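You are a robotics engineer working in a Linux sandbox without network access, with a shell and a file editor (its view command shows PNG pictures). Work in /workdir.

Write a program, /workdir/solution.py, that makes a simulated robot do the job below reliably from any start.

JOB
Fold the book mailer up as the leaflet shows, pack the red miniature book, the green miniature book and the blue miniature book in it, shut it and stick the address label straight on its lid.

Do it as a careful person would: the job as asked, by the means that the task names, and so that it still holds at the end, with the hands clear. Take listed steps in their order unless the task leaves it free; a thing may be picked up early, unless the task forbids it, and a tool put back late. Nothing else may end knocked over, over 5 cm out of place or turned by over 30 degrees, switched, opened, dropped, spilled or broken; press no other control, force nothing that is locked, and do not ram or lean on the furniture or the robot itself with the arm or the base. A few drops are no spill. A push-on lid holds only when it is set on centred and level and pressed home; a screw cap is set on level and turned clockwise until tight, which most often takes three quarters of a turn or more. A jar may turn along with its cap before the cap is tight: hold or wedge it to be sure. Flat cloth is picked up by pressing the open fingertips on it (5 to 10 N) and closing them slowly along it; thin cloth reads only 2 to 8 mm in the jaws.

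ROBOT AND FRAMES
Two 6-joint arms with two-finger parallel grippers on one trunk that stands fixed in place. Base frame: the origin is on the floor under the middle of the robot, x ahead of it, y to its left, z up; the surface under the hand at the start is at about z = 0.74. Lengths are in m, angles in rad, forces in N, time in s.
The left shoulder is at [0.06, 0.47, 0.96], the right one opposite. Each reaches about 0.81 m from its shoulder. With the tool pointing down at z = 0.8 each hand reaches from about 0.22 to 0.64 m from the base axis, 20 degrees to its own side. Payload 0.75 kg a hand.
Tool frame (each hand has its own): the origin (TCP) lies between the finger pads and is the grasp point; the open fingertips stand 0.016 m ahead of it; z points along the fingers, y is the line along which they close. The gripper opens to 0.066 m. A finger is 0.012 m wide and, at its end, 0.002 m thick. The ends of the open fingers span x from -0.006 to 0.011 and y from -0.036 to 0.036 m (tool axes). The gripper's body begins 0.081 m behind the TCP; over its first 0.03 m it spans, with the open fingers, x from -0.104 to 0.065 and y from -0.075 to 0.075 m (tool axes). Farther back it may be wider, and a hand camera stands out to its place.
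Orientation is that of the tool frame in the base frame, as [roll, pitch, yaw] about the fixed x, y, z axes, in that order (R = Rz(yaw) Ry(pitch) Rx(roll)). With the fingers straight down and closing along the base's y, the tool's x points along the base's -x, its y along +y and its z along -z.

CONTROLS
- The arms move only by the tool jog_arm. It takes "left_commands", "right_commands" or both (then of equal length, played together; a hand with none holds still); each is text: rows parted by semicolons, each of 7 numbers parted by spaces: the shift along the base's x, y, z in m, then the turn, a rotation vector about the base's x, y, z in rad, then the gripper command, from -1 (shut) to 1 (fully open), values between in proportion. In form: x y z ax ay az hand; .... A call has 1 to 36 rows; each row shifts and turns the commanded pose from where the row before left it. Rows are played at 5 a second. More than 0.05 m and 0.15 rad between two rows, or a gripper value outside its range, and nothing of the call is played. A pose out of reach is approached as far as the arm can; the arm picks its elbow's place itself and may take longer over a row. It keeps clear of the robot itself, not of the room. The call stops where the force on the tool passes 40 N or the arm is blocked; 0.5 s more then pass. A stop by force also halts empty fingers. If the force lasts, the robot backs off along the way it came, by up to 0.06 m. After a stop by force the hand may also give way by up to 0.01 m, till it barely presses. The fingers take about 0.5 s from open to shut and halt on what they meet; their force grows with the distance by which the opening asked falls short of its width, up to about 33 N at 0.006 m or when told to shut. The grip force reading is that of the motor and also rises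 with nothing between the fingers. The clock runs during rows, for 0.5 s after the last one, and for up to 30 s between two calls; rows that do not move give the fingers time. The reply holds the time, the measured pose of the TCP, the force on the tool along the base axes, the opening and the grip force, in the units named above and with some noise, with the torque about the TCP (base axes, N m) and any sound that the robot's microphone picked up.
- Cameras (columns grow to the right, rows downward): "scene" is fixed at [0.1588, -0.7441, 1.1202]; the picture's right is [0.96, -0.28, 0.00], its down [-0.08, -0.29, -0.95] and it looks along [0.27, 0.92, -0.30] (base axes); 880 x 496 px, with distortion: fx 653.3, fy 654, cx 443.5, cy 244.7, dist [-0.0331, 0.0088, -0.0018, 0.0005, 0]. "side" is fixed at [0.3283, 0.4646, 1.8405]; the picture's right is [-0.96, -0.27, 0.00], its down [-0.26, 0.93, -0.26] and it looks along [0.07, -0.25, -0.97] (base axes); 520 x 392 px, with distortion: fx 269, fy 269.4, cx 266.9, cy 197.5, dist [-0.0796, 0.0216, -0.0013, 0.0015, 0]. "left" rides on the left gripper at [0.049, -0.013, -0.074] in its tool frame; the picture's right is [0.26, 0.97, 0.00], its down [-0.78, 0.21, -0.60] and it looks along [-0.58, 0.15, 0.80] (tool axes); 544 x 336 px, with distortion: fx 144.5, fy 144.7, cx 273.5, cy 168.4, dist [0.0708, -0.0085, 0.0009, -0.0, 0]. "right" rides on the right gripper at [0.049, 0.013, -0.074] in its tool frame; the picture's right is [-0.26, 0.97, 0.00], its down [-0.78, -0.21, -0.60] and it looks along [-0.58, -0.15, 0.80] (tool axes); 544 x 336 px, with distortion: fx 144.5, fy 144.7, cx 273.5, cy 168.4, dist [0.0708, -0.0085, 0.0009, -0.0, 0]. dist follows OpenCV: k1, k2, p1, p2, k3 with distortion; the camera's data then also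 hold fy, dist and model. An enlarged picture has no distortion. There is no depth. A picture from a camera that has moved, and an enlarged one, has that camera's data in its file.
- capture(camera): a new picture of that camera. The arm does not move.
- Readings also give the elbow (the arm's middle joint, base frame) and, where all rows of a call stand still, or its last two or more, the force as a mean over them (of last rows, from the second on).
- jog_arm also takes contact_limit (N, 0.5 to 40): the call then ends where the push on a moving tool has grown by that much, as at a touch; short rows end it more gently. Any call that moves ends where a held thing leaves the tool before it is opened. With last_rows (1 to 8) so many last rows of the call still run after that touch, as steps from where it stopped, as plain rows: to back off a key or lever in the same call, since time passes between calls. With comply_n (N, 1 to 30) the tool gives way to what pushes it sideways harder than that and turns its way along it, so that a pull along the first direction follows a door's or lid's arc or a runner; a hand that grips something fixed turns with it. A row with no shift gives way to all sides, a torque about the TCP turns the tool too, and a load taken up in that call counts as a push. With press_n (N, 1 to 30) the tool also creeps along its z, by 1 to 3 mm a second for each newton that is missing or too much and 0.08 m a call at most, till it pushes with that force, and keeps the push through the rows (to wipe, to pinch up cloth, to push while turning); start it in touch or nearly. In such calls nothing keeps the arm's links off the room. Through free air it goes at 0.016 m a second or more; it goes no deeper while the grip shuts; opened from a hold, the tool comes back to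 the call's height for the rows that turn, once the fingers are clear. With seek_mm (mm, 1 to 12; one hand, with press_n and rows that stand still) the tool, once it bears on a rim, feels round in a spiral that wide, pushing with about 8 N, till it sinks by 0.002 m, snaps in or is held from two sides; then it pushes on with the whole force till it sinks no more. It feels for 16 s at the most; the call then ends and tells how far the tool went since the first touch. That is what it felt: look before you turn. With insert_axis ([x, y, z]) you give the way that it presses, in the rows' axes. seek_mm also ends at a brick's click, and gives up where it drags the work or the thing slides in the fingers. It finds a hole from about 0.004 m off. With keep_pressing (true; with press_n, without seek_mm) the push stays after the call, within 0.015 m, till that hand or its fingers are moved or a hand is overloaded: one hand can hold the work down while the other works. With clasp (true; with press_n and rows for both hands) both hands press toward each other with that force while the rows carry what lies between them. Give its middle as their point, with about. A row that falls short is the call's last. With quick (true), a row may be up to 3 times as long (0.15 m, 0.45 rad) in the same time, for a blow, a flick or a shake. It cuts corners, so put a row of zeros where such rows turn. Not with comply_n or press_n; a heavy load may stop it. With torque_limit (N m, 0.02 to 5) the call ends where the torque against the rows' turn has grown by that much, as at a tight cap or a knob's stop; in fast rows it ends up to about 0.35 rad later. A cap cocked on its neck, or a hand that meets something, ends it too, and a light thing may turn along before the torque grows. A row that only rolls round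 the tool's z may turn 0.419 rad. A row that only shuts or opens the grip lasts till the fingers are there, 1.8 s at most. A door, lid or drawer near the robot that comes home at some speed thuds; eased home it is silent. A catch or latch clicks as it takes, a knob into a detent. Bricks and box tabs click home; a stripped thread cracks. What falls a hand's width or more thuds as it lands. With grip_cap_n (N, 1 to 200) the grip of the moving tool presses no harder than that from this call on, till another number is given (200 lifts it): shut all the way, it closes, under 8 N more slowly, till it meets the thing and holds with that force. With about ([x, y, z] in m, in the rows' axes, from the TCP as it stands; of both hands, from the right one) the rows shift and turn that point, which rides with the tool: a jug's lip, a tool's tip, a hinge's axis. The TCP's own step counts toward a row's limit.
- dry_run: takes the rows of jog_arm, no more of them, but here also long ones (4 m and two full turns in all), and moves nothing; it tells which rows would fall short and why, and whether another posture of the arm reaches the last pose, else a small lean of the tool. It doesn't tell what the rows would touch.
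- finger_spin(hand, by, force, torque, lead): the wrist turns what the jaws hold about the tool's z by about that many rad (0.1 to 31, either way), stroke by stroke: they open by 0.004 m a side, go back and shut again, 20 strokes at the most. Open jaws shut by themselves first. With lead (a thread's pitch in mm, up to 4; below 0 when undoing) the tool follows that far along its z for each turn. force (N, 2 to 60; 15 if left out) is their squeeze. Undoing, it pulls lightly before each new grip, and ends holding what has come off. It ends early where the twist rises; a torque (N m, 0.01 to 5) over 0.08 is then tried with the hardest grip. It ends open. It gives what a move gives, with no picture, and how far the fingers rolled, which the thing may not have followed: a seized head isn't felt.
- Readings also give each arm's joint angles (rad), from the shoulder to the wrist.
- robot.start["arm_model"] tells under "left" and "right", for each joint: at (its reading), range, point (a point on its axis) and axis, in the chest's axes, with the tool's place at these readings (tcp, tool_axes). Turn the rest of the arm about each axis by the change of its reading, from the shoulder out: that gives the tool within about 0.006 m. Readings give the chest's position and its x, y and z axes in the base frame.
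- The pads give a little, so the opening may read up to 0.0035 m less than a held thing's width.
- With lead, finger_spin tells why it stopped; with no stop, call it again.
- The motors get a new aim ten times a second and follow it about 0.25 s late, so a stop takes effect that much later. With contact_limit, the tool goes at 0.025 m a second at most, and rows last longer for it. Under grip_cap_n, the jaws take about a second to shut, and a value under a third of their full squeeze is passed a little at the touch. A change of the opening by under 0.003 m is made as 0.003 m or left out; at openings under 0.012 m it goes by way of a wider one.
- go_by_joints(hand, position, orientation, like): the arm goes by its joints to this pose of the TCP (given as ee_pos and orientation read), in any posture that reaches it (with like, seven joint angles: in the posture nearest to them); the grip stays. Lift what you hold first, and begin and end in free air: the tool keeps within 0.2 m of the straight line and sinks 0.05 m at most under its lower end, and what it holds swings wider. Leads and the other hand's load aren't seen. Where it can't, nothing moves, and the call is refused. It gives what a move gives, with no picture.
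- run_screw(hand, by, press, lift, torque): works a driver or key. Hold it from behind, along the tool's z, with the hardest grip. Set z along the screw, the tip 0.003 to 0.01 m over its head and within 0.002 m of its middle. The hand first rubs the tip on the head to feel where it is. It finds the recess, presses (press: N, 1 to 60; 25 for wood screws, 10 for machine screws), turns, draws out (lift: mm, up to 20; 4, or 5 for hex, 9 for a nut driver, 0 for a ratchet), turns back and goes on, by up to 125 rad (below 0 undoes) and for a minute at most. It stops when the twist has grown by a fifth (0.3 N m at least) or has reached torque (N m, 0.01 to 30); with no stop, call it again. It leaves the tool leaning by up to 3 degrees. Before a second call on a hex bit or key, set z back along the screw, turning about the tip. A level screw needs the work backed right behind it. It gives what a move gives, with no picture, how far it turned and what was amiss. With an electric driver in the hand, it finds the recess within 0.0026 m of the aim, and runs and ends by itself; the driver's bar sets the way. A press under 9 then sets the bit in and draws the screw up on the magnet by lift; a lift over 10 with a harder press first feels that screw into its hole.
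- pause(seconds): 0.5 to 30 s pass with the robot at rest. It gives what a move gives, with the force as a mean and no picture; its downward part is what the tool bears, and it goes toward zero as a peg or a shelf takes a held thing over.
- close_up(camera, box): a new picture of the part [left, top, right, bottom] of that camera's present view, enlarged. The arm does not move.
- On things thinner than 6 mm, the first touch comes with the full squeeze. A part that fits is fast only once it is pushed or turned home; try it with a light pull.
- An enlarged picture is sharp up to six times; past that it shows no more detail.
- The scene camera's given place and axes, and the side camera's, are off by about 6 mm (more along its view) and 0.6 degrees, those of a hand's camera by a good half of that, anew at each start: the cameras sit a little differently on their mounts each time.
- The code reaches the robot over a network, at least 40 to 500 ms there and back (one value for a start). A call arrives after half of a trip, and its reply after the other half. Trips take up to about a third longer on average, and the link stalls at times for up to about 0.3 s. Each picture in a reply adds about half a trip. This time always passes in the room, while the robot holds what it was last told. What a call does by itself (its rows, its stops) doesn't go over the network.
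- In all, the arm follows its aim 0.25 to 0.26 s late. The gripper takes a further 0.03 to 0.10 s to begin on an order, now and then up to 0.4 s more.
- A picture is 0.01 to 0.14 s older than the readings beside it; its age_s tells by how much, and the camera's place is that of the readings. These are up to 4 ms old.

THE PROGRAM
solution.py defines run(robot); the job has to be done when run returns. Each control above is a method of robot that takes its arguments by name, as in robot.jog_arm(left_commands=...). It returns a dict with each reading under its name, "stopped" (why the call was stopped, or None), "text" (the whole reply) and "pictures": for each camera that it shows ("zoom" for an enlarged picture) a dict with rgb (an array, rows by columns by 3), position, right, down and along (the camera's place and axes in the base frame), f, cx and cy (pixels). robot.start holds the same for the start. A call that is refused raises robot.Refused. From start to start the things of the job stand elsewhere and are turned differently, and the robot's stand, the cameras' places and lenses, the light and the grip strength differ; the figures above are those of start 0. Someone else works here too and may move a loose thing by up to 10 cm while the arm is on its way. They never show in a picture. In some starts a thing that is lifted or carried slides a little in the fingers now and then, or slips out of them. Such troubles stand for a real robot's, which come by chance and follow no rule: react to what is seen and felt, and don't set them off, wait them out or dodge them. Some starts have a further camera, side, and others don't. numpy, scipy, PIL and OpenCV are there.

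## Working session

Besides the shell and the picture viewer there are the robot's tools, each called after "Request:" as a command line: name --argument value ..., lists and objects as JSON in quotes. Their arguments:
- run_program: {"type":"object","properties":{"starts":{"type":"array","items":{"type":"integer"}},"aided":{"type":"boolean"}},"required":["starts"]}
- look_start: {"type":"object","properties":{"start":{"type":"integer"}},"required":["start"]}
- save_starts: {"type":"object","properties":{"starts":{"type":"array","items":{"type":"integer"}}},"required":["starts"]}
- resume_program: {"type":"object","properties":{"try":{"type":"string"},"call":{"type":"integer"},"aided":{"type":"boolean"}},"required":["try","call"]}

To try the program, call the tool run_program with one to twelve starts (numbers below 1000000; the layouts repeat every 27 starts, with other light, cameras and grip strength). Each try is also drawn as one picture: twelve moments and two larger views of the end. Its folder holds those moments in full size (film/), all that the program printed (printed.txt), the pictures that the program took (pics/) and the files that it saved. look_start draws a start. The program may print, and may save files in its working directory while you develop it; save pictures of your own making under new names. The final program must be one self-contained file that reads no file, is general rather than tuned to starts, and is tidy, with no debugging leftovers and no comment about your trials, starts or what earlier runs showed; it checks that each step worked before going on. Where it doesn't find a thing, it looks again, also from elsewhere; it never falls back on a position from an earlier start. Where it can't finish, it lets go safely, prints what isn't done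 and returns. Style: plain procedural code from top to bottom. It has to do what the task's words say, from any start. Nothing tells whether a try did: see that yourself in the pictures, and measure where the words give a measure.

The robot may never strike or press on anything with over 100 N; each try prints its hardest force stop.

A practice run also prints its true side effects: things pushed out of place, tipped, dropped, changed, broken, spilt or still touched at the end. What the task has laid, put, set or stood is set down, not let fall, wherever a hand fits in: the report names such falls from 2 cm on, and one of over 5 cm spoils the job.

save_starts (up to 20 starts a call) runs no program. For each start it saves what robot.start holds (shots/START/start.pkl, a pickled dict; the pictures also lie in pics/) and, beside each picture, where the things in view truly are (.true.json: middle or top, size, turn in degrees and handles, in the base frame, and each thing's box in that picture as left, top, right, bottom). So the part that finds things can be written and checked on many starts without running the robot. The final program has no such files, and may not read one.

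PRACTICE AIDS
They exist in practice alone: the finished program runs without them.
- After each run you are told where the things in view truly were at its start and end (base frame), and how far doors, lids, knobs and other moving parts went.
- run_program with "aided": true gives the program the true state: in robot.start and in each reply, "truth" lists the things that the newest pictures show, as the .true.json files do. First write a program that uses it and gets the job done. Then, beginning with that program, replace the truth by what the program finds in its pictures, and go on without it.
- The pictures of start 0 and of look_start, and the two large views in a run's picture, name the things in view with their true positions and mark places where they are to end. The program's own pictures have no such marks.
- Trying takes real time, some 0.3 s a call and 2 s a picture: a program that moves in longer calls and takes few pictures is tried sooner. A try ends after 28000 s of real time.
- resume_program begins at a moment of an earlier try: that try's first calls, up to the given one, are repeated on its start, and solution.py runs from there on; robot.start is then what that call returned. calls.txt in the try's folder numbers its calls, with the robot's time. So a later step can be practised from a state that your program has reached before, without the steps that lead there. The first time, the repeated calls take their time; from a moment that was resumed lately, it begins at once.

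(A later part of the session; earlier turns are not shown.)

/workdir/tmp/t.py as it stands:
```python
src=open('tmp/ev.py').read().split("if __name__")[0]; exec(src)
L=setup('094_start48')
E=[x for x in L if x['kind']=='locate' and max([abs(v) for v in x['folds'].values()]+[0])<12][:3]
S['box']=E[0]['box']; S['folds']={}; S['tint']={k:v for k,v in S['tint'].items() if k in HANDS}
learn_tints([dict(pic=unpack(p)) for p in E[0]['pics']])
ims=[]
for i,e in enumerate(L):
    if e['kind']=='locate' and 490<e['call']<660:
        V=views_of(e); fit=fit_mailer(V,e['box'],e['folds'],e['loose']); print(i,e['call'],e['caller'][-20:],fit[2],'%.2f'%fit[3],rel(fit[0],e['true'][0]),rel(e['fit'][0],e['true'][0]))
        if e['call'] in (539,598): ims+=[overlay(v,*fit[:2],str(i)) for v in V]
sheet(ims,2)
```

```bash
cd /workdir; cat runs/126_start167/out.txt | cut -c1-200 | head -64; echo; for d in runs/126_start1{52,62,63,64,65,68,69,70,71,72}; do echo $d; grep -A12 '>> roll the left wall in \[' $d/out.txt | cut -c1-160 | grep -v plan | head -9; done
```

```text
[254, 225, 244, 304, 253, 231, 194, 187, 215, 179, 177, 171, 218, 208] [0.2 1.4 0.8 0.3 0.7 1.3 0.7 1.3 0.4 0.9 0.6 0.8 0.8 0.6]
>> raise the back wall [32, 54s] 313,48,-121 
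   plan back_stances left 27 [330.  50. -90.]
    ~ 39 raise_back/bring/slide/c m[0,0,0] n102 s0.82 
    ~ 45 raise_back/bring m[-5,3,-5] n192 s0.97 tilt0
   plan back_stances left 26 None
    ~ 52 raise_back/lift_wing/c m[1,1,0] n127 s0.97 
    ~ 57 raise_back/lift_wing m[0,1,0] n123 s0.96 
    ~ 63 raise_back/lift_wing m[1,0,0] n104 s0.96 LW7
    ~ 73 raise_back/c m[-1,-1,0] n203 s0.95 
    ~ 82 raise_back m[-1,0,0] n493 s0.92 B34 tilt0
>> raise the front wall [82, 140s] 334,55,-95 B34 LW8
   plan front_stances right 19 [410.  80. -90.]
    ~ 89 aise_front/bring/slide/c m[0,0,0] n178 s0.93 
    ~ 95 raise_front/bring m[4,-5,-2] n189 s0.92 tilt0
   plan front_stances right 14 None
    ~ 101 raise_front/c m[-1,1,0] n199 s0.72 tilt0
    ~ 109 raise_front m[3,7,2] n146 s0.63 
    ~ 130 raise_front m[3,3,2] n182 s0.73 F92 LFE-40 RFE-40
    ~ 140 aise_front/crease_back/c m[0,1,0] n150 s0.76 B32
    ~ 161 raise_front/crease_back m[-1,-10,2] n541 s0.77 B80 F82 LW-13 LBE-32 RBE-43
>> fold the left back ear in [161, 285s] 406,72,-86 B80 F82 LBE-32 LFE-39 LW-13 L-6 RBE-43 RFE-38
   plan ear_stances left 20 [410.  50. -90.]
    ~ 166 ing/carry/steady_front/c m[1,0,0] n277 s0.73 
    ~ 173 fold_ear/bring m[0,-2,0] n242 s0.79 tilt0
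   plan ear_stances left 20 None
    ~ 179 fold_ear/pinch_flap/c m[-1,0,0] n95 s0.75 
    ~ 185 fold_ear m[0,1,1] n192 s0.64 LBE89 B92
>> fold the left front ear in [185, 332s] 409,51,-89 B92 F89 LBE89 LFE-35 LW-12 L-5 RBE-43 RFE-38
   plan ear_stances left 19 None
    ~ 191 fold_ear/pinch_flap/c m[1,1,0] n82 s0.77 
    ~ 197 fold_ear m[2,4,-2] n205 s0.67 LFE92 B91
>> raise the left wall [197, 356s] 413,48,-92 B91 F87 LBE89 LFE92 LW-12 L-4 RBE-43 RFE-38
   plan raise_stances left 21 None
    ~ 200 raise_flap/c m[0,1,0] n202 s0.93 
    ~ 208 raise_flap m[6,4,-1] n191 s0.75 LO46 LT26 LI0 LW-15
>> roll the left wall in [208, 381s] 417,42,-93 B90 F87 LBE89 LFE92 LO46 LT26 LW-15 RBE-42 RFE-38
   plan roll_stances left 21 [420.  40. -85.]
    ~ 213 roll_flap/bring m[3,3,0] n206 s0.77 tilt0
   plan roll_stances left 18 None
    ~ 216 roll_flap/c m[0,-1,0] n101 s0.79 
   squeezed 9.4
   stroke 8
   stroke 12
   stroke 16
   stroke 16
   top pressed 102.74386462980735 [104.1 -22.6  63.5]
    ~ 257 roll_flap m[-2,1,1] n327 s0.63 B89 LO44 LT50 LI45
>> roll the left wall in #2 [257, 467s] 423,40,-84 B89 F89 LBE90 LFE90 LI45 LO44 LT50 LW-14 RBE-41 RFE-36
   plan roll_stances left 18 [420.  40. -80.]
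    ~ 263 ing/carry/steady_front/c m[2,1,0] n202 s0.77 
    ~ 269 roll_flap/bring m[3,4,0] n194 s0.71 tilt0
   plan roll_stances left 18 None
    ~ 272 roll_flap/c m[-1,0,0] n117 s0.68 
   squeezed 9.0
   stroke 8
   stroke 12
   stroke 16
   stroke 16
   top pressed 105.0 [106.  -21.5  64. ]
    ~ 310 roll_flap m[-6,-2,1] n309 s0.64 B87 LO50 LT50 LI45
>> roll the left wall in #3 [310, 565s] 422,45,-79 B87 F90 LBE90 LFE90 LI45 LO50 LT50 LW-12 RBE-41 RFE-37 T-4
   plan roll_stances left 18 None
    ~ 315 roll_flap/steady_front/c m[-1,0,0] n170 s0.70 

runs/126_start152
>> roll the left wall in [209, 325s] 410,58,-92 B90 F87 LBE89 LFE88 LO46 LT27 LW-24 RBE-28 RFE-38
    ~ 214 roll_flap/bring m[-2,1,0] n170 s0.59 tilt0
    ~ 217 roll_flap/c m[-1,-1,0] n80 s0.67 
   squeezed 9.8
   stroke 8
   TEXT 229 ['heard: click']
   top pressed 100.16319365358338 [ 99.4 -23.   64.7]
    ~ 245 roll_flap m[1,-2,1] n386 s0.65 B89
>> bend the right wing back [245, 382s] 408,11,-89 B89 F90 LW-24 RBE-27 RFE-37
runs/126_start162
>> roll the left wall in [206, 359s] 417,54,-91 B92 F87 LBE90 LFE98 LO47 LT26 LW-15 RBE-40 RFE-39
    ~ 210 roll_flap/bring m[1,0,0] n169 s0.60 tilt0
    ~ 213 roll_flap/c m[0,0,0] n85 s0.80 
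   squeezed 9.5
   stroke 8
   TEXT 224 ['heard: click']
   top pressed 103.24373880739655 [102.8 -23.   64.6]
    ~ 238 roll_flap m[-5,-5,2] n366 s0.71 B88
>> bend the right wing back [238, 415s] 425,54,-83 B88 F91 LW-15 RBE-38 RFE-38
runs/126_start163
>> roll the left wall in [206, 359s] 391,44,-90 B88 F88 LBE96 LFE99 LO41 LT26 LW-13 RBE-38 RFE-37
    ~ 209 roll_flap/c m[0,0,0] n86 s0.66 
   squeezed 9.5
   stroke 8
   TEXT 217 ['heard: click']
   top pressed 103.6833412835163 [105.2 -19.3  65.7]
    ~ 234 roll_flap m[-4,-3,1] n391 s0.70 B89
>> bend the right wing back [234, 408s] 388,48,-88 B89 F89 LW-13 RBE-37 RFE-35
    ~ 240 ing/carry/steady_front/c m[0,-3,1] n205 s0.67 
runs/126_start164
>> roll the left wall in [217, 383s] 409,25,-92 B87 F88 LBE100 LFE100 LO47 LT26 LW-7 RBE-24 RFE-39 RW-16
    ~ 220 roll_flap/c m[0,0,0] n102 s0.82 
   squeezed 9.4
   stroke 8
   TEXT 228 ['heard: click']
   top pressed 101.71225951779864 [102.7 -19.7  64.6]
    ~ 245 roll_flap m[-2,-4,1] n430 s0.80 B88
>> fold the right back ear in [245, 433s] 404,27,-90 B88 F89 LW-8 RBE-22 RFE-37 RW-15
    ~ 251 ing/carry/steady_front/c m[0,-5,1] n211 s0.74 
runs/126_start165
>> roll the left wall in [220, 402s] 419,-14,-85 B91 F88 LBE96 LFE100 LO44 LT31 LW-10 RBE-36 RFE-39 RW-14
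    ~ 223 roll_flap/c m[-1,1,0] n105 s0.73 
   squeezed 12.0
   squeezed 9.6
   stroke 8
   TEXT 238 ['heard: click']
   top pressed 103.97632884711116 [104.7 -22.7  65.3]
    ~ 252 roll_flap m[-3,-5,2] n431 s0.70 B89
>> fold the right back ear in [252, 462s] 414,-11,-84 B89 F90 LW-10 RBE-35 RFE-36 RW-15
runs/126_start168
>> roll the left wall in [220, 363s] 407,79,-91 B89 F89 LBE89 LFE103 LO45 LT27 LW-24 RBE-33 RFE-30
    ~ 225 roll_flap/bring m[-3,1,0] n179 s0.71 tilt0
    ~ 228 roll_flap/c m[1,0,0] n79 s0.62 
   squeezed 9.7
   stroke 8
   TEXT 239 ['heard: click']
   top pressed 99.83942567291034 [ 99.6 -21.9  64. ]
    ~ 253 roll_flap m[0,-2,1] n484 s0.80 B88
>> bend the right wing back [253, 422s] 429,12,-89 B88 F89 LW-24 RBE-32 RFE-29
runs/126_start169
>> roll the left wall in [214, 347s] 356,17,-102 B91 F88 LBE96 LFE100 LO47 LT26 LW-24 L-5 RBE-38 RFE-39 RW7
    ~ 218 roll_flap/bring m[0,2,0] n150 s0.64 tilt0
    ~ 221 roll_flap/c m[-1,-1,0] n98 s0.78 
   squeezed 9.5
   stroke 8
   TEXT 233 ['heard: click']
   top pressed 102.11155130797438 [102.1 -19.2  64.9]
    ~ 249 roll_flap m[-2,-2,1] n382 s0.72 B87
>> bend the right wing back [249, 405s] 338,53,-84 B87 F91 LW-24 RBE-37 RFE-37 RW9
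runs/126_start170
>> roll the left wall in [201, 361s] 417,50,-89 B90 F88 LBE91 LFE101 LO47 LT27 LW-24 RBE-37 RFE-37
    ~ 206 roll_flap/bring m[0,0,0] n195 s0.71 tilt0
    ~ 209 roll_flap/c m[0,0,0] n104 s0.75 
   squeezed 9.7
   stroke 8
   TEXT 220 ['heard: click']
   top pressed 101.0997482042034 [100.9 -21.8  65.4]
    ~ 234 roll_flap m[0,-3,1] n475 s0.76 B89
>> bend the right wing back [234, 422s] 417,11,-89 B89 F90 LW-24 RBE-36 RFE-35
runs/126_start171
>> roll the left wall in [239, 423s] 355,60,-91 B92 F88 LBE107 LFE100 LO47 LT26 LW-22 RBE-32 RFE-39
    ~ 244 roll_flap/bring m[-1,0,0] n120 s0.53 tilt0
    ~ 247 roll_flap/c m[0,-1,0] n57 s0.59 
   squeezed 9.7
   stroke 8
   TEXT 259 ['heard: click']
   top pressed 100.46036501019283 [100.9 -22.2  64.7]
    ~ 275 roll_flap m[0,-1,0] n316 s0.61 B88
>> bend the right wing back [275, 487s] 339,62,-85 B88 F90 LW-22 RBE-31 RFE-38
runs/126_start172
>> roll the left wall in [220, 383s] 394,52,-91 B90 F88 LBE95 LFE98 LO47 LT26 LW-10 RBE-38 RFE-38 RW-15
    ~ 225 roll_flap/bring m[3,-2,0] n193 s0.58 tilt0
    ~ 228 roll_flap/c m[-1,0,0] n106 s0.77 
   squeezed 9.5
   stroke 8
   TEXT 239 ['heard: click']
   top pressed 102.18850300586472 [101.5 -23.1  64.7]
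    ~ 253 roll_flap m[-2,-2,1] n461 s0.77 B89
>> fold the right back ear in [253, 444s] 427,9,-89 B89 F89 LW-10 RBE-36 RFE-37 RW-15
```

```bash
cd /workdir; cat dev/k_side.py
```

```text
# ---------------------------------------------------------------- the ears and the side walls

OUTER = lower_finger(pointing(180, 30, 90))
INNER = -lower_finger(pointing(180, 10, -90))


def on_wing(hand, angle, gap=0, back=0):
    """The pose that takes a wing of the upright lid between the fingers, or so many mm short of it."""
    R, t = panel_frames({**S['folds'], 'right wing': angle})['right wing']
    return drawn_back(pose(hand, R @ [120, 165, 0] + t / MM + 1.5 * UP, facing(R @ (-0.5, -0.87, 0), -R[:, 2]), gap), back)


def bend_stances(hand):
    return pinch_stances(OTHER[hand]) + [(hand, on_wing(hand, *x)) for x in [(0, 44, 60), (0,), (-40,), (-17, 36, 60)]]


def bend_wing(hand):
    """Bend a wing backward, so that the side flap does not catch it."""
    bring(bend_stances, [hand])
    steady_front(OTHER[hand])
    go({hand: on_wing(hand, 5, 44, 60)}, True)
    confirm()
    move(hand, on_wing(hand, 5, 44, 60), *[on_wing(hand, 5, gap) for gap in (44, 20, 0, 0, 0)], speed=0.08)
    if jaws(hand) < 1.2:
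        raise Trouble('the wing is not between the fingers')
    move(hand, *[on_wing(hand, *x) for x in [(-10,), (-25,), (-40,), (-40,), (-28,), (-17, 8), (-17, 36), (-17, 36), (-17, 36, 60)]], speed=0.08)
    expect({hand + ' wing': -17})
    park(hand)
    locate('back')


def round_flap(hand, way, crease, height, u, out, gap):
    """The pose with one fingertip so far along from a flap's crease and so far out from the mailer's middle."""
    lean = np.interp(u, [-10, 38], [58 + 2 * way, 48]) - max(0, 35 - height) / 5
    return pose(hand, (crease + u, way * out, height), facing(pointing(180, lean)[:, 2], (0, -1, 0)), gap, way)


def flap_path(hand, way, wall, crease, height, length, angle, dip=0):
    """Poses that come up to an upright flap, sweep it round its crease, pinch it flat on its wall, and let go.

    A sweep that dips so many mm at first spares a wall that is not held."""
    def at(u, out, gap, above=0):
        return round_flap(hand, way, crease, height + above, u, out, gap)

    radius, bent = length - 13, np.radians(min(angle, 0))
    outside = wall + 27 - 0.75 * length * np.sin(bent)
    sweep = [at(4 + radius * np.cos(a), wall - radius * np.sin(a), np.interp(a, [0, 1.4], [12, 66]), np.interp(a, [0.8, 1.7], [-dip, 0]))
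             for a in np.linspace(bent, 2.1, 10)]
    pinch = [at(-14, 25, 36)] + [at(-14, min(49.5, 54 - gap), gap) for gap in (20, 10, 0, 0, 0)]
    release = [at(-12, 52.5 - gap, gap) for gap in (20, 40, length + 9, length + 9)]
    return at(length + 21, outside + 2, 12, 35), [at(length * np.cos(bent) - 9, outside, 12, -dip)] + sweep, pinch, release + [drawn_back(release[-1], 85)]


def pinch_flap(hand, path, speed=0.08):
    go({hand: path()[0]}, True)
    confirm()
    start, sweep, pinch, release = path()
    move(hand, start, *sweep, speed=speed)
    move(hand, *pinch, speed=0.06)
    move(hand, *release, speed=0.08)


def path_stances(hand, path):
    start, sweep, pinch, release = path
    return [(hand, target) for target in (start, *sweep[::3], pinch[-1], release[-1])]


def ear_path(hand, wall):
    return flap_path(hand, 1 if wall == 'back' else -1, swung('back', fold(wall), (0, 86, 0))[0][1], 100, 35, 47,
                     fold('%s %s ear' % (hand, wall)), 22 * (wall == 'back'))


def on_inner(raised, bend, d):
    """Place (u, height) on the outside of the inner wall, d mm from its crease."""
    R, t = panel_frames({'right outer': raised, 'right top': min(bend, 90), 'right inner': max(0, bend - 90)})['right inner']
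    return (R @ [173.1 + d, 0, -2] + t / MM + 1.5 * UP)[[0, 2]]


def under_flap(hand, u, height, lean=30):
    return pose(hand, (u, -28, height), pointing(180, lean, 90), 66, OUTER)


def raise_stances(hand):
    return pinch_stances(OTHER[hand]) + [(hand, under_flap(hand, *x)) for x in [
        (248, 90), (248, 5), (216, 5), on_inner(50, 0, 36), (*on_inner(90, 75, 36), 45), (175, 125)]]


def ear_stances(hand):
    return raise_stances(hand) + path_stances(hand, ear_path(hand, 'back')) + path_stances(hand, ear_path(hand, 'front'))


def fold_ear(hand, wall):
    """Fold an ear of the front or back wall in."""
    ear = '%s %s ear' % (hand, wall)
    bring(ear_stances, [hand])
    steady_front(OTHER[hand])
    S['swept'].add(ear)
    pinch_flap(hand, lambda: ear_path(hand, wall))
    expect({ear: 100, wall: max(fold(wall), 84)})
    park(hand)
    locate(ear, 'back')


def raise_flap(hand):
    """Lift the mailer to get a finger under a side flap, stand that up and break its upper crease."""
    holder = OTHER[hand]
    bring(raise_stances, [hand])
    steady_front(holder)
    go({hand: under_flap(hand, 248, 90)})
    confirm()
    move(holder, on_front(holder), on_front(holder, 60, v=-48.5), speed=0.06)
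    move(hand, *[under_flap(hand, *x) for x in [(248, 10), (240, 5), (216, 5)]], speed=0.08)
    move(holder, on_front(holder), on_front(holder, force=10), speed=0.06)
    move(hand, *[under_flap(hand, *on_inner(a, 0, np.interp(a, [10, 40], [42, 36]))) for a in range(10, 91, 10)],
         *[under_flap(hand, *on_inner(90, bend, 36), 30 + bend / 5) for bend in (20, 40, 60, 78)], speed=0.08)
    move(hand, *[under_flap(hand, *x) for x in [(*on_inner(90, 40, 40), 33), (140, 112), (175, 125)]], speed=0.1)
    expect({hand + ' outer': 50, hand + ' top': 26})
    park(hand)
    locate(hand + ' outer', hand + ' wing')


def astride(hand, height, gap, force=0, u=100, lean=0.5):
    """The pose that takes a side wall between the fingers."""
    return pose(hand, (u, -22, height), pointing(180, lean, -90), gap, push=(0, 0, -force))


def behind_flap(hand, u, height, lean, gap):
    return pose(hand, (u, -22, height), pointing(180, lean, -90 + np.interp(u, [70, 190], [0, 15]) * (height > 70)), gap, INNER)


def rolling(hand, bend, d):
    """The pose with one finger on the inner wall as it is rolled down, and the other backing the outer wall."""
    lean = np.interp(bend, [70, 110, 145], [24, 17, -3])
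    u, height = on_inner(90, bend, d)
    backing = np.interp(bend, [60, 85, 108, 125], [132, 128, 109, 105])
    return behind_flap(hand, u, height, lean, max(13, (backing - u) / np.cos(np.radians(lean))))


def looks_closed(hand):
    return fold(hand + ' outer') > 78 and fold(hand + ' top') + fold(hand + ' inner') > 155


def wall_closed(hand):
    """Whether a side wall looks closed, after it has clicked or has been pressed home twice."""
    return S['pressed'][hand] >= 2 and looks_closed(hand)


def way_to_roll(hand):
    """Poses that stand the side flap up and roll it; one that is rolled already is taken by its outer wall."""
    roll = [rolling(hand, *x) for x in [(35, 20), (60, 20), (85, 26), (108, 36), (125, 44), (140, 48), (150, 48), (158, 46)]]
    if looks_closed(hand):
        return [astride(hand, height, 30) for height in (118, 75, 40, 20)]
    if fold(hand + ' inner') > 35:
        return [pose(hand, (u, -22, height), pointing(180, 24, -90), 66, -INNER) for u, height in [(170, 115), (165, 46), (135, 48), (112, 52)]] + roll[3:]
    return [behind_flap(hand, *x) for x in [(195, 135, 8, 10), (192, 80, 8, 10), (140, 86, 12, 24)]] + roll


def roll_stances(hand):
    return pinch_stances(OTHER[hand]) + [(hand, target) for target in (
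        *way_to_roll(hand), astride(hand, 6, 0), astride(hand, 17, 0, lean=-3), astride(hand, 118, 26))]


def squeeze_wall(hand):
    """Squeeze the side wall shut low down; rolling the hand meanwhile lifts the tab along the floor to its slot."""
    for _ in range(4):
        middle = 104.5 - jaws(hand) / 2
        limit_grip(hand, 8)
        move(hand, *[astride(hand, 17, 0, 6, middle, -3)] * 3, astride(hand, 17, 0, 0, middle, -3))
        middle = 104.5 - jaws(hand) / 2
        limit_grip(hand, FULL_GRIP)
        move(hand, *[astride(hand, 17 + 2 * f, 0, 0, middle + f * (100 - middle), -3 + 10 * f) for f in (0.2, 0.4, 0.6, 0.8, 1, 1, 1)])
        print('   squeezed %.1f' % jaws(hand))  # DEV
        if jaws(hand) < 11:
            break
    move(hand, *[astride(hand, 19, 0)] * 3)


def roll_flap(hand):
    """Roll the inner wall down over the ears, stroke its tab into the slot and press the wall home from above."""
    holder = OTHER[hand]
    bring(roll_stances, [hand])
    steady_front(holder)
    go({hand: way_to_roll(hand)[0]})
    confirm()
    way, clicks = way_to_roll(hand), S['clicks']
    move(hand, *way[:3], speed=0.08)
    move(hand, *way[3:], speed=0.04)
    expect({hand + ' ' + name: 90 for name in ('outer', 'top', 'inner', 'back ear', 'front ear')})
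    squeeze_wall(hand)
    for force in (8, 12, 16, 16):
        if S['clicks'] > clicks:
            break
        print('   stroke', force)  # DEV
        limit_grip(hand, 4)
        press(hand, *[astride(hand, 26, 0)] * 2, speed=0.03)
        limit_grip(hand, force)
        press(hand, *[astride(hand, 26, 0)] * 2, astride(hand, 24, 0, 0.8 * force), astride(hand, 8, 0, 1.25 * force), speed=0.02)
    limit_grip(hand, 8)
    press(hand, *[astride(hand, 15, 0)] * 2)
    u = np.clip(tip(hand)[0], 95, 105)
    limit_grip(hand, FULL_GRIP)
    press(hand, *[astride(hand, 15, 26, u=u)] * 3)
    move(hand, astride(hand, 17, 26, u=u), astride(hand, 78, 26, u=u), speed=0.1)
    move(hand, *[astride(hand, 78, 1, u=u)] * 2, astride(hand, 70, 1, u=u), speed=0.06)
    settle([hand], tries=1)
    press(hand, astride(hand, 66, 1, 2, u), astride(hand, 65, 1, 17, u), speed=0.06)
    print('   top pressed', u, tip(hand))  # DEV
    clicked = S['clicks'] > clicks
    S['pressed'][hand] += 1 + clicked
    unload(hand, rise=40)
    expect({'back': 90, 'lid': 0})
    park(*HANDS)
    locate('back', *[hand + ' outer'] * (not clicked))
```

```bash
cd /workdir; ls runs/126_start166/ck_* runs/126_start167/ck_*; cat exp/t.py; cat exp/full.py; cat dev/z_dev.py | head -220
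```

```text
runs/126_start166/ck_032.pkl
runs/126_start166/ck_069.pkl
runs/126_start166/ck_148.pkl
runs/126_start166/ck_171.pkl
runs/126_start166/ck_187.pkl
runs/126_start166/ck_199.pkl
runs/126_start166/ck_210.pkl
runs/126_start166/ck_251.pkl
runs/126_start166/ck_303.pkl
runs/126_start166/ck_350.pkl
runs/126_start166/ck_399.pkl
runs/126_start167/ck_032.pkl
runs/126_start167/ck_082.pkl
runs/126_start167/ck_161.pkl
runs/126_start167/ck_185.pkl
runs/126_start167/ck_197.pkl
runs/126_start167/ck_208.pkl
runs/126_start167/ck_257.pkl
runs/126_start167/ck_310.pkl
runs/126_start167/ck_358.pkl
runs/126_start167/ck_406.pkl
def run(robot):
    global STOP
    STOP = lambda name, n: not name.startswith(('raise the back', 'raise the front', 'crease the back'))
    robot = begin(robot)
    try:
        start_job(robot)
        try: work()
        except SystemExit: pass
        print('again'); crease_back()
    except Trouble as t: print('trouble', t)
def run(robot):
    robot = begin(robot)
    try:
        if not STATE:
            start_job(robot)
        work()
        print('DONE', where()); _print('DONE')
    except (Trouble, robot.Refused) as trouble:
        print('not done:', trouble, where()); _print('not done:', trouble)
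        stand_back()
    except SystemExit: pass
    print('cpu %.0f' % time.process_time())

import pickle, base64, time, zlib
np.set_printoptions(precision=1, suppress=True, linewidth=200)
NCALL = [0]; MOCK = False; CHEAT = True; STOP = None; LOG = []; CLICKS = []
_print = print
def print(*a, **k):
    if MOCK: return _print(*a, **k)
    with open('out.txt', 'a') as f: _print(*a, file=f, **k)
TRACE = []
_play = play
def play(tracks, **options):
    import traceback
    why = _play(tracks, **options)
    f = [x for x in traceback.extract_stack() if 'solution' in x.filename and x.name not in ('go', 'move', 'press', 'settle', 'follow', 'play', '<lambda>', 'unload', 'let_go', 'withdraw', 'limit_grip')][-1]
    if why: print('   STOP', NCALL[0], '%s:%d' % (f.name, f.lineno), why[:32], {h: len(r) for h, r in tracks.items()}, *[(h[0], tip(h).round().astype(int).tolist(), S['reply'][h + '_wrist_force'], np.degrees(S['q'][h]).round().astype(int).tolist()) for h in HANDS if h + ' hand' in why])
    if TRACE:
        S['truth'] = []; n = NCALL[0]
        for c in TRACE: look(c) if c in S['lens'] else seek(c)
        box, folds = true_state(); o, B = box_frame(); d = B.T @ (box_frame(box)[0] - o) * 1000
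        print('  %d %s:%d' % (n, f.name, f.lineno), 'box %.0f,%.0f,%.0f' % (d[0], d[1], np.degrees(box[2] - S['box'][2])), short({k: v for k, v in folds.items() if not ONLY or k in ONLY or k.split()[0] in ONLY and 'wing' not in k}),
              *['| %s %s g%.1f F%s' % (h[0], tip(h).round().astype(int).tolist(), jaws(h), (own_side(h)[1].T @ S['reply'][h + '_wrist_force']).round().astype(int).tolist()) for h in tracks])
    return why
ONLY = []
class Counted:
    def __init__(self, robot): self.r = robot; self.start = robot.start; self.Refused = robot.Refused
    def __getattr__(self, name):
        f = getattr(self.r, name)
        def call(**kw):
            NCALL[0] += 1
            out = f(**kw)
            if out.get('truth') is not None and name in ('capture', 'close_up'): S['truth'] = S.get('truth', []) + out['truth']
            t = [l[:120] for l in out['text'].split('\n') if l and not re.match(r'(clock|left_|right_|chest|stops so far|stopped|\w+ joints allow)', l)]
            if t and name not in ('capture', 'close_up'): print('   TEXT', NCALL[0], t)
            return out
        return call
def slim(S): return {k: ({n: {a: (b if a != 'rgb' else np.broadcast_to(np.uint8(0), b.shape).shape) for a, b in l.items() if a not in ('card', 'redness', 'light')} for n, l in v.items()} if k == 'lens' else v)
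                     for k, v in S.items() if k not in ('robot', 'sights', 'reply', 'truth')}
def unslim():
    for l in S['lens'].values(): l['rgb'] = np.zeros(l['rgb'], 'u1')
def checkpoint(name):
    d = slim(S); d['ncall'] = NCALL[0]
    pickle.dump(d, open('ck_%s.pkl' % name, 'wb'))
def begin(robot):
    robot = Counted(robot)
    if STATE:
        states = [pickle.loads(zlib.decompress(base64.b64decode(x))) for x in STATE]
        def off(d):
            if robot.start.get('pictures'): return min(abs(p['cx'] - l['cx']) + abs(p['f'] - l['f']) for p in robot.start['pictures'].values() for l in d['lens'].values())
            return np.linalg.norm(d['read']['left'][0] - robot.start['left_ee_pos']) + np.linalg.norm(d['read']['right'][0] - robot.start['right_ee_pos'])
        S.update(min(states, key=off) if len(states) > 1 else states[0]); S['robot'] = robot; NCALL[0] = S['ncall']; unslim(); S.setdefault('swept', set(PANELS)); S['pressed'].setdefault('lid', 0); S['pressed'].setdefault('back', 1); S.setdefault('wall', 0.647); S.setdefault('doubted', NOWHERE)
        S['reply'] = robot.start
        if 'left_finger_gap' not in robot.start: S['reply'] = {h + '_finger_gap': S['grip'][h] for h in HANDS}; S['reply']['clock'] = 0
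    return robot
def announce(name, n):
    print('>> %s%s [%d, %ds]' % (name, '' if n == 1 else ' #%d' % n, NCALL[0], S['reply'].get('clock', 0)), where())
    if not MOCK: checkpoint('%03d' % NCALL[0])
    if STOP and STOP(name, n): raise SystemExit
def where(): return '%d,%d,%d %s' % (*(S['box'] * [1000, 1000, 57.296]).round(), short({k: v for k, v in S['folds'].items() if not (k.split()[0] in HANDS and wall_closed(k.split()[0]) and 'wing' not in k)}))
def short(f): return ' '.join('%s%.0f' % (abbr(k), v) for k, v in sorted(f.items()) if abs(v) > 4)
LOCAL = {'front': (0, -82.9), 'back': (0, 83.1), 'lid': (0, 164.5), 'base': (0, 0), 'tuck': (0, 242)}
for _n, _s in SIDE.items(): LOCAL.update({_n + ' outer': (135 * _s, 0), _n + ' top': (169.8 * _s, 0), _n + ' inner': (203.9 * _s, 0), _n + ' wing': (115.4 * _s, 164.3), _n + ' front ear': (122.5 * _s, -81.6), _n + ' back ear': (122.5 * _s, 81.6)})
def pname(t): return t['name'][12:].replace(' wall top', ' top').replace(' wall', '').replace('lid wing', 'wing').replace(' flap', '') or 'base'
def mapped(c):
    a, b = S['gauge']; return box_frame(a)[0] + about_z(a[2] - b[2]) @ (np.array(c) - box_frame(b)[0])
def true_state():
    T = list({t['name']: t for t in S.get('truth', []) if t['name'].startswith('book mailer') and 'centre' in t and pname(t) in LOCAL}.values())
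    f = dict(S['folds']); f.update({pname(t): t['now'] for t in T if 'now' in t})
    if len(T) < 3: print('   (no truth)'); return S['box'], f
    seen = [pname(t) for t in T]
    free = ['base'] + [k for k in PANELS if k != 'base' and (abs(f.get(k, 0) - 93) < 0.05 or k not in seen and any(PANELS[n]['parent'] == k for n in seen))]
    def res(x):
        F = panel_frames({**f, **dict(zip(free, x[3:]))}); o, B = box_frame(x[:3])
        return np.r_[np.concatenate([o + B @ (F[pname(t)][0] @ np.r_[LOCAL[pname(t)], 0] * MM + F[pname(t)][1]) - mapped(t['centre']) for t in T]), [(a - f.get(k, 0)) * 1e-5 for k, a in zip(free, x[3:])]]
    r = least_squares(res, np.r_[S['box'], [f.get(k, 0) for k in free]]); f.update(zip(free, r.x[3:]))
    if abs(f['base']) < 1: f['base'] = 0
    if np.abs(r.fun).max() > .004: print('   misfit %.0f' % (np.abs(r.fun).max() * 1000))
    return r.x[:3], f
def set_gauge():
    if not aided(): return
    S['gauge'] = (S['box'], S['box']); S['truth'] = []; look('side' if 'side' in S['lens'] else 'scene'); S['gauge'] = (S['box'].copy(), true_state()[0])
def packed_pic(pic): return {k: (cv2.imencode('.png', v)[1] if k == 'rgb' else v) for k, v in pic.items() if k not in ('card', 'redness', 'light')}
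def log(kind, pics, **more):
    import traceback
    with open('log.pkl', 'ab') as f:
        pickle.dump(dict(kind=kind, call=NCALL[0], pics=[packed_pic(p) for p in pics], box=S['box'], folds=dict(S['folds']), load=dict(S['load']), things=dict(S['things']),
                         caller='/'.join(x.name for x in traceback.extract_stack() if x.name not in ('log', 'report', 'locate', 'run', 'work', '<module>', 'snap') and 'solution' in x.filename),
                         others=[t for t in S.get('truth', []) if 'mailer' not in t['name']], **more), f)
def snap(*cams):
    if MOCK: return
    S['truth'] = []; pics = [look(c) for c in cams]; log('snap', pics)
    for t in {t['name']: t for t in S['truth'] if t['name'] == 'address label' and aided()}.values():
        o, B = own_side('right'); print('    label', B.T @ (mapped(t['centre']) - o) * 1000, round(t['yaw'] - np.degrees(S['gauge'][1][2] - S['gauge'][0][2] + S['box'][2]), 1), t['tilt'])
_look = look; _locate = locate; _find_rectangle = find_rectangle
def locate(*loose, **more):
    if MOCK: return 0
    S['truth'] = []
    return _locate(*loose, **more)
def find_rectangle(pics, colour, size, z, middle, reach, *yaws):
    place = _find_rectangle(pics, colour, size, z, middle, reach, *yaws)
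    if np.max(reach) > 0.03: log('find', pics, colour=colour, z=z(np.array(middle, float))[2], middle=middle, reach=reach, result=place)
    return place
def seen_names(): return {pname(t) for t in S.get('truth', []) if t['name'].startswith('book mailer') and 'centre' in t}
def seek(name):
    o, B = box_frame(); R, t = panel_frames(S['folds'])[name]; x = o + B @ (R @ np.r_[LOCAL[name], 0] * MM + t)
    for cam in ['side', name.split()[0] if name.split()[0] in HANDS else 'scene']:
        if name not in seen_names(): look(cam, x + 0.02 * np.r_[np.eye(3), -np.eye(3)])
def aided(): return bool(S['robot'].start.get('truth')) or bool(S.get('truth'))
def report(views, loose, fit):
    import traceback
    caller = '/'.join(x.name for x in traceback.extract_stack() if x.name not in ('report', 'locate', 'run', 'work', '<module>') and 'solution' in x.filename).replace('/confirm', '/c')
    moved = np.r_[about_z(S['box'][2])[:2, :2].T @ (fit[0] - S['box'])[:2] * 1000, np.degrees(fit[0][2] - S['box'][2])]
    text = '    ~ %d %s m%s n%d s%.2f %s' % (NCALL[0], caller[-24:], moved.round().astype(int).tolist(), fit[2], fit[3], ' '.join('%s%.0f' % (abbr(k), fit[1][k]) for l in loose for k in (riders(l) if 'outer' in l else [l])))
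    true = None
    if aided():
        if len(seen_names()) < 6: look('side' if 'side' in S['lens'] else 'scene')
        keep = S['folds']; S['folds'] = fit[1]; true = true_state(); S['folds'] = keep
        e = np.r_[about_z(true[0][2])[:2, :2].T @ (fit[0] - true[0])[:2] * 1000, np.degrees(fit[0][2] - true[0][2])]
        text += ' | e%s %s' % (e.round().astype(int).tolist(), ' '.join('%s=%.0f(%+.0f)' % (abbr(k), true[1][k], v - true[1][k]) for k, v in fit[1].items() if (k in seen_names() or k == 'base') and abs(v - true[1][k]) > (14 if k.split()[0] in HANDS and wall_closed(k.split()[0]) and 'wing' not in k else 6)))
    print(text.replace(', ', ','))
    log('locate', [v['pic'] for v in views], loose=loose, true=true, seen=seen_names(), fit=fit, pinch=dict(S['pinch']))
def abbr(k): return 'tilt' if k == 'base' else ''.join(w[0] for w in k.split()).upper()
def true_books():
    if MOCK or not aided(): return ''
    T = {tuple(np.round(t['centre'], 2)): t for t in S['truth'] if t['name'] == 'miniature book'}.values(); box = true_state()[0]; o, B = box_frame(box)
    return [[*((mapped(t['centre']) - o) @ B * 1000).round().astype(int).tolist(), round((t['yaw'] - np.degrees(S['gauge'][1][2] - S['gauge'][0][2] + box[2]) + 90) % 180 - 90)] for t in T if np.linalg.norm(mapped(t['centre']) - o) < .12]
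```

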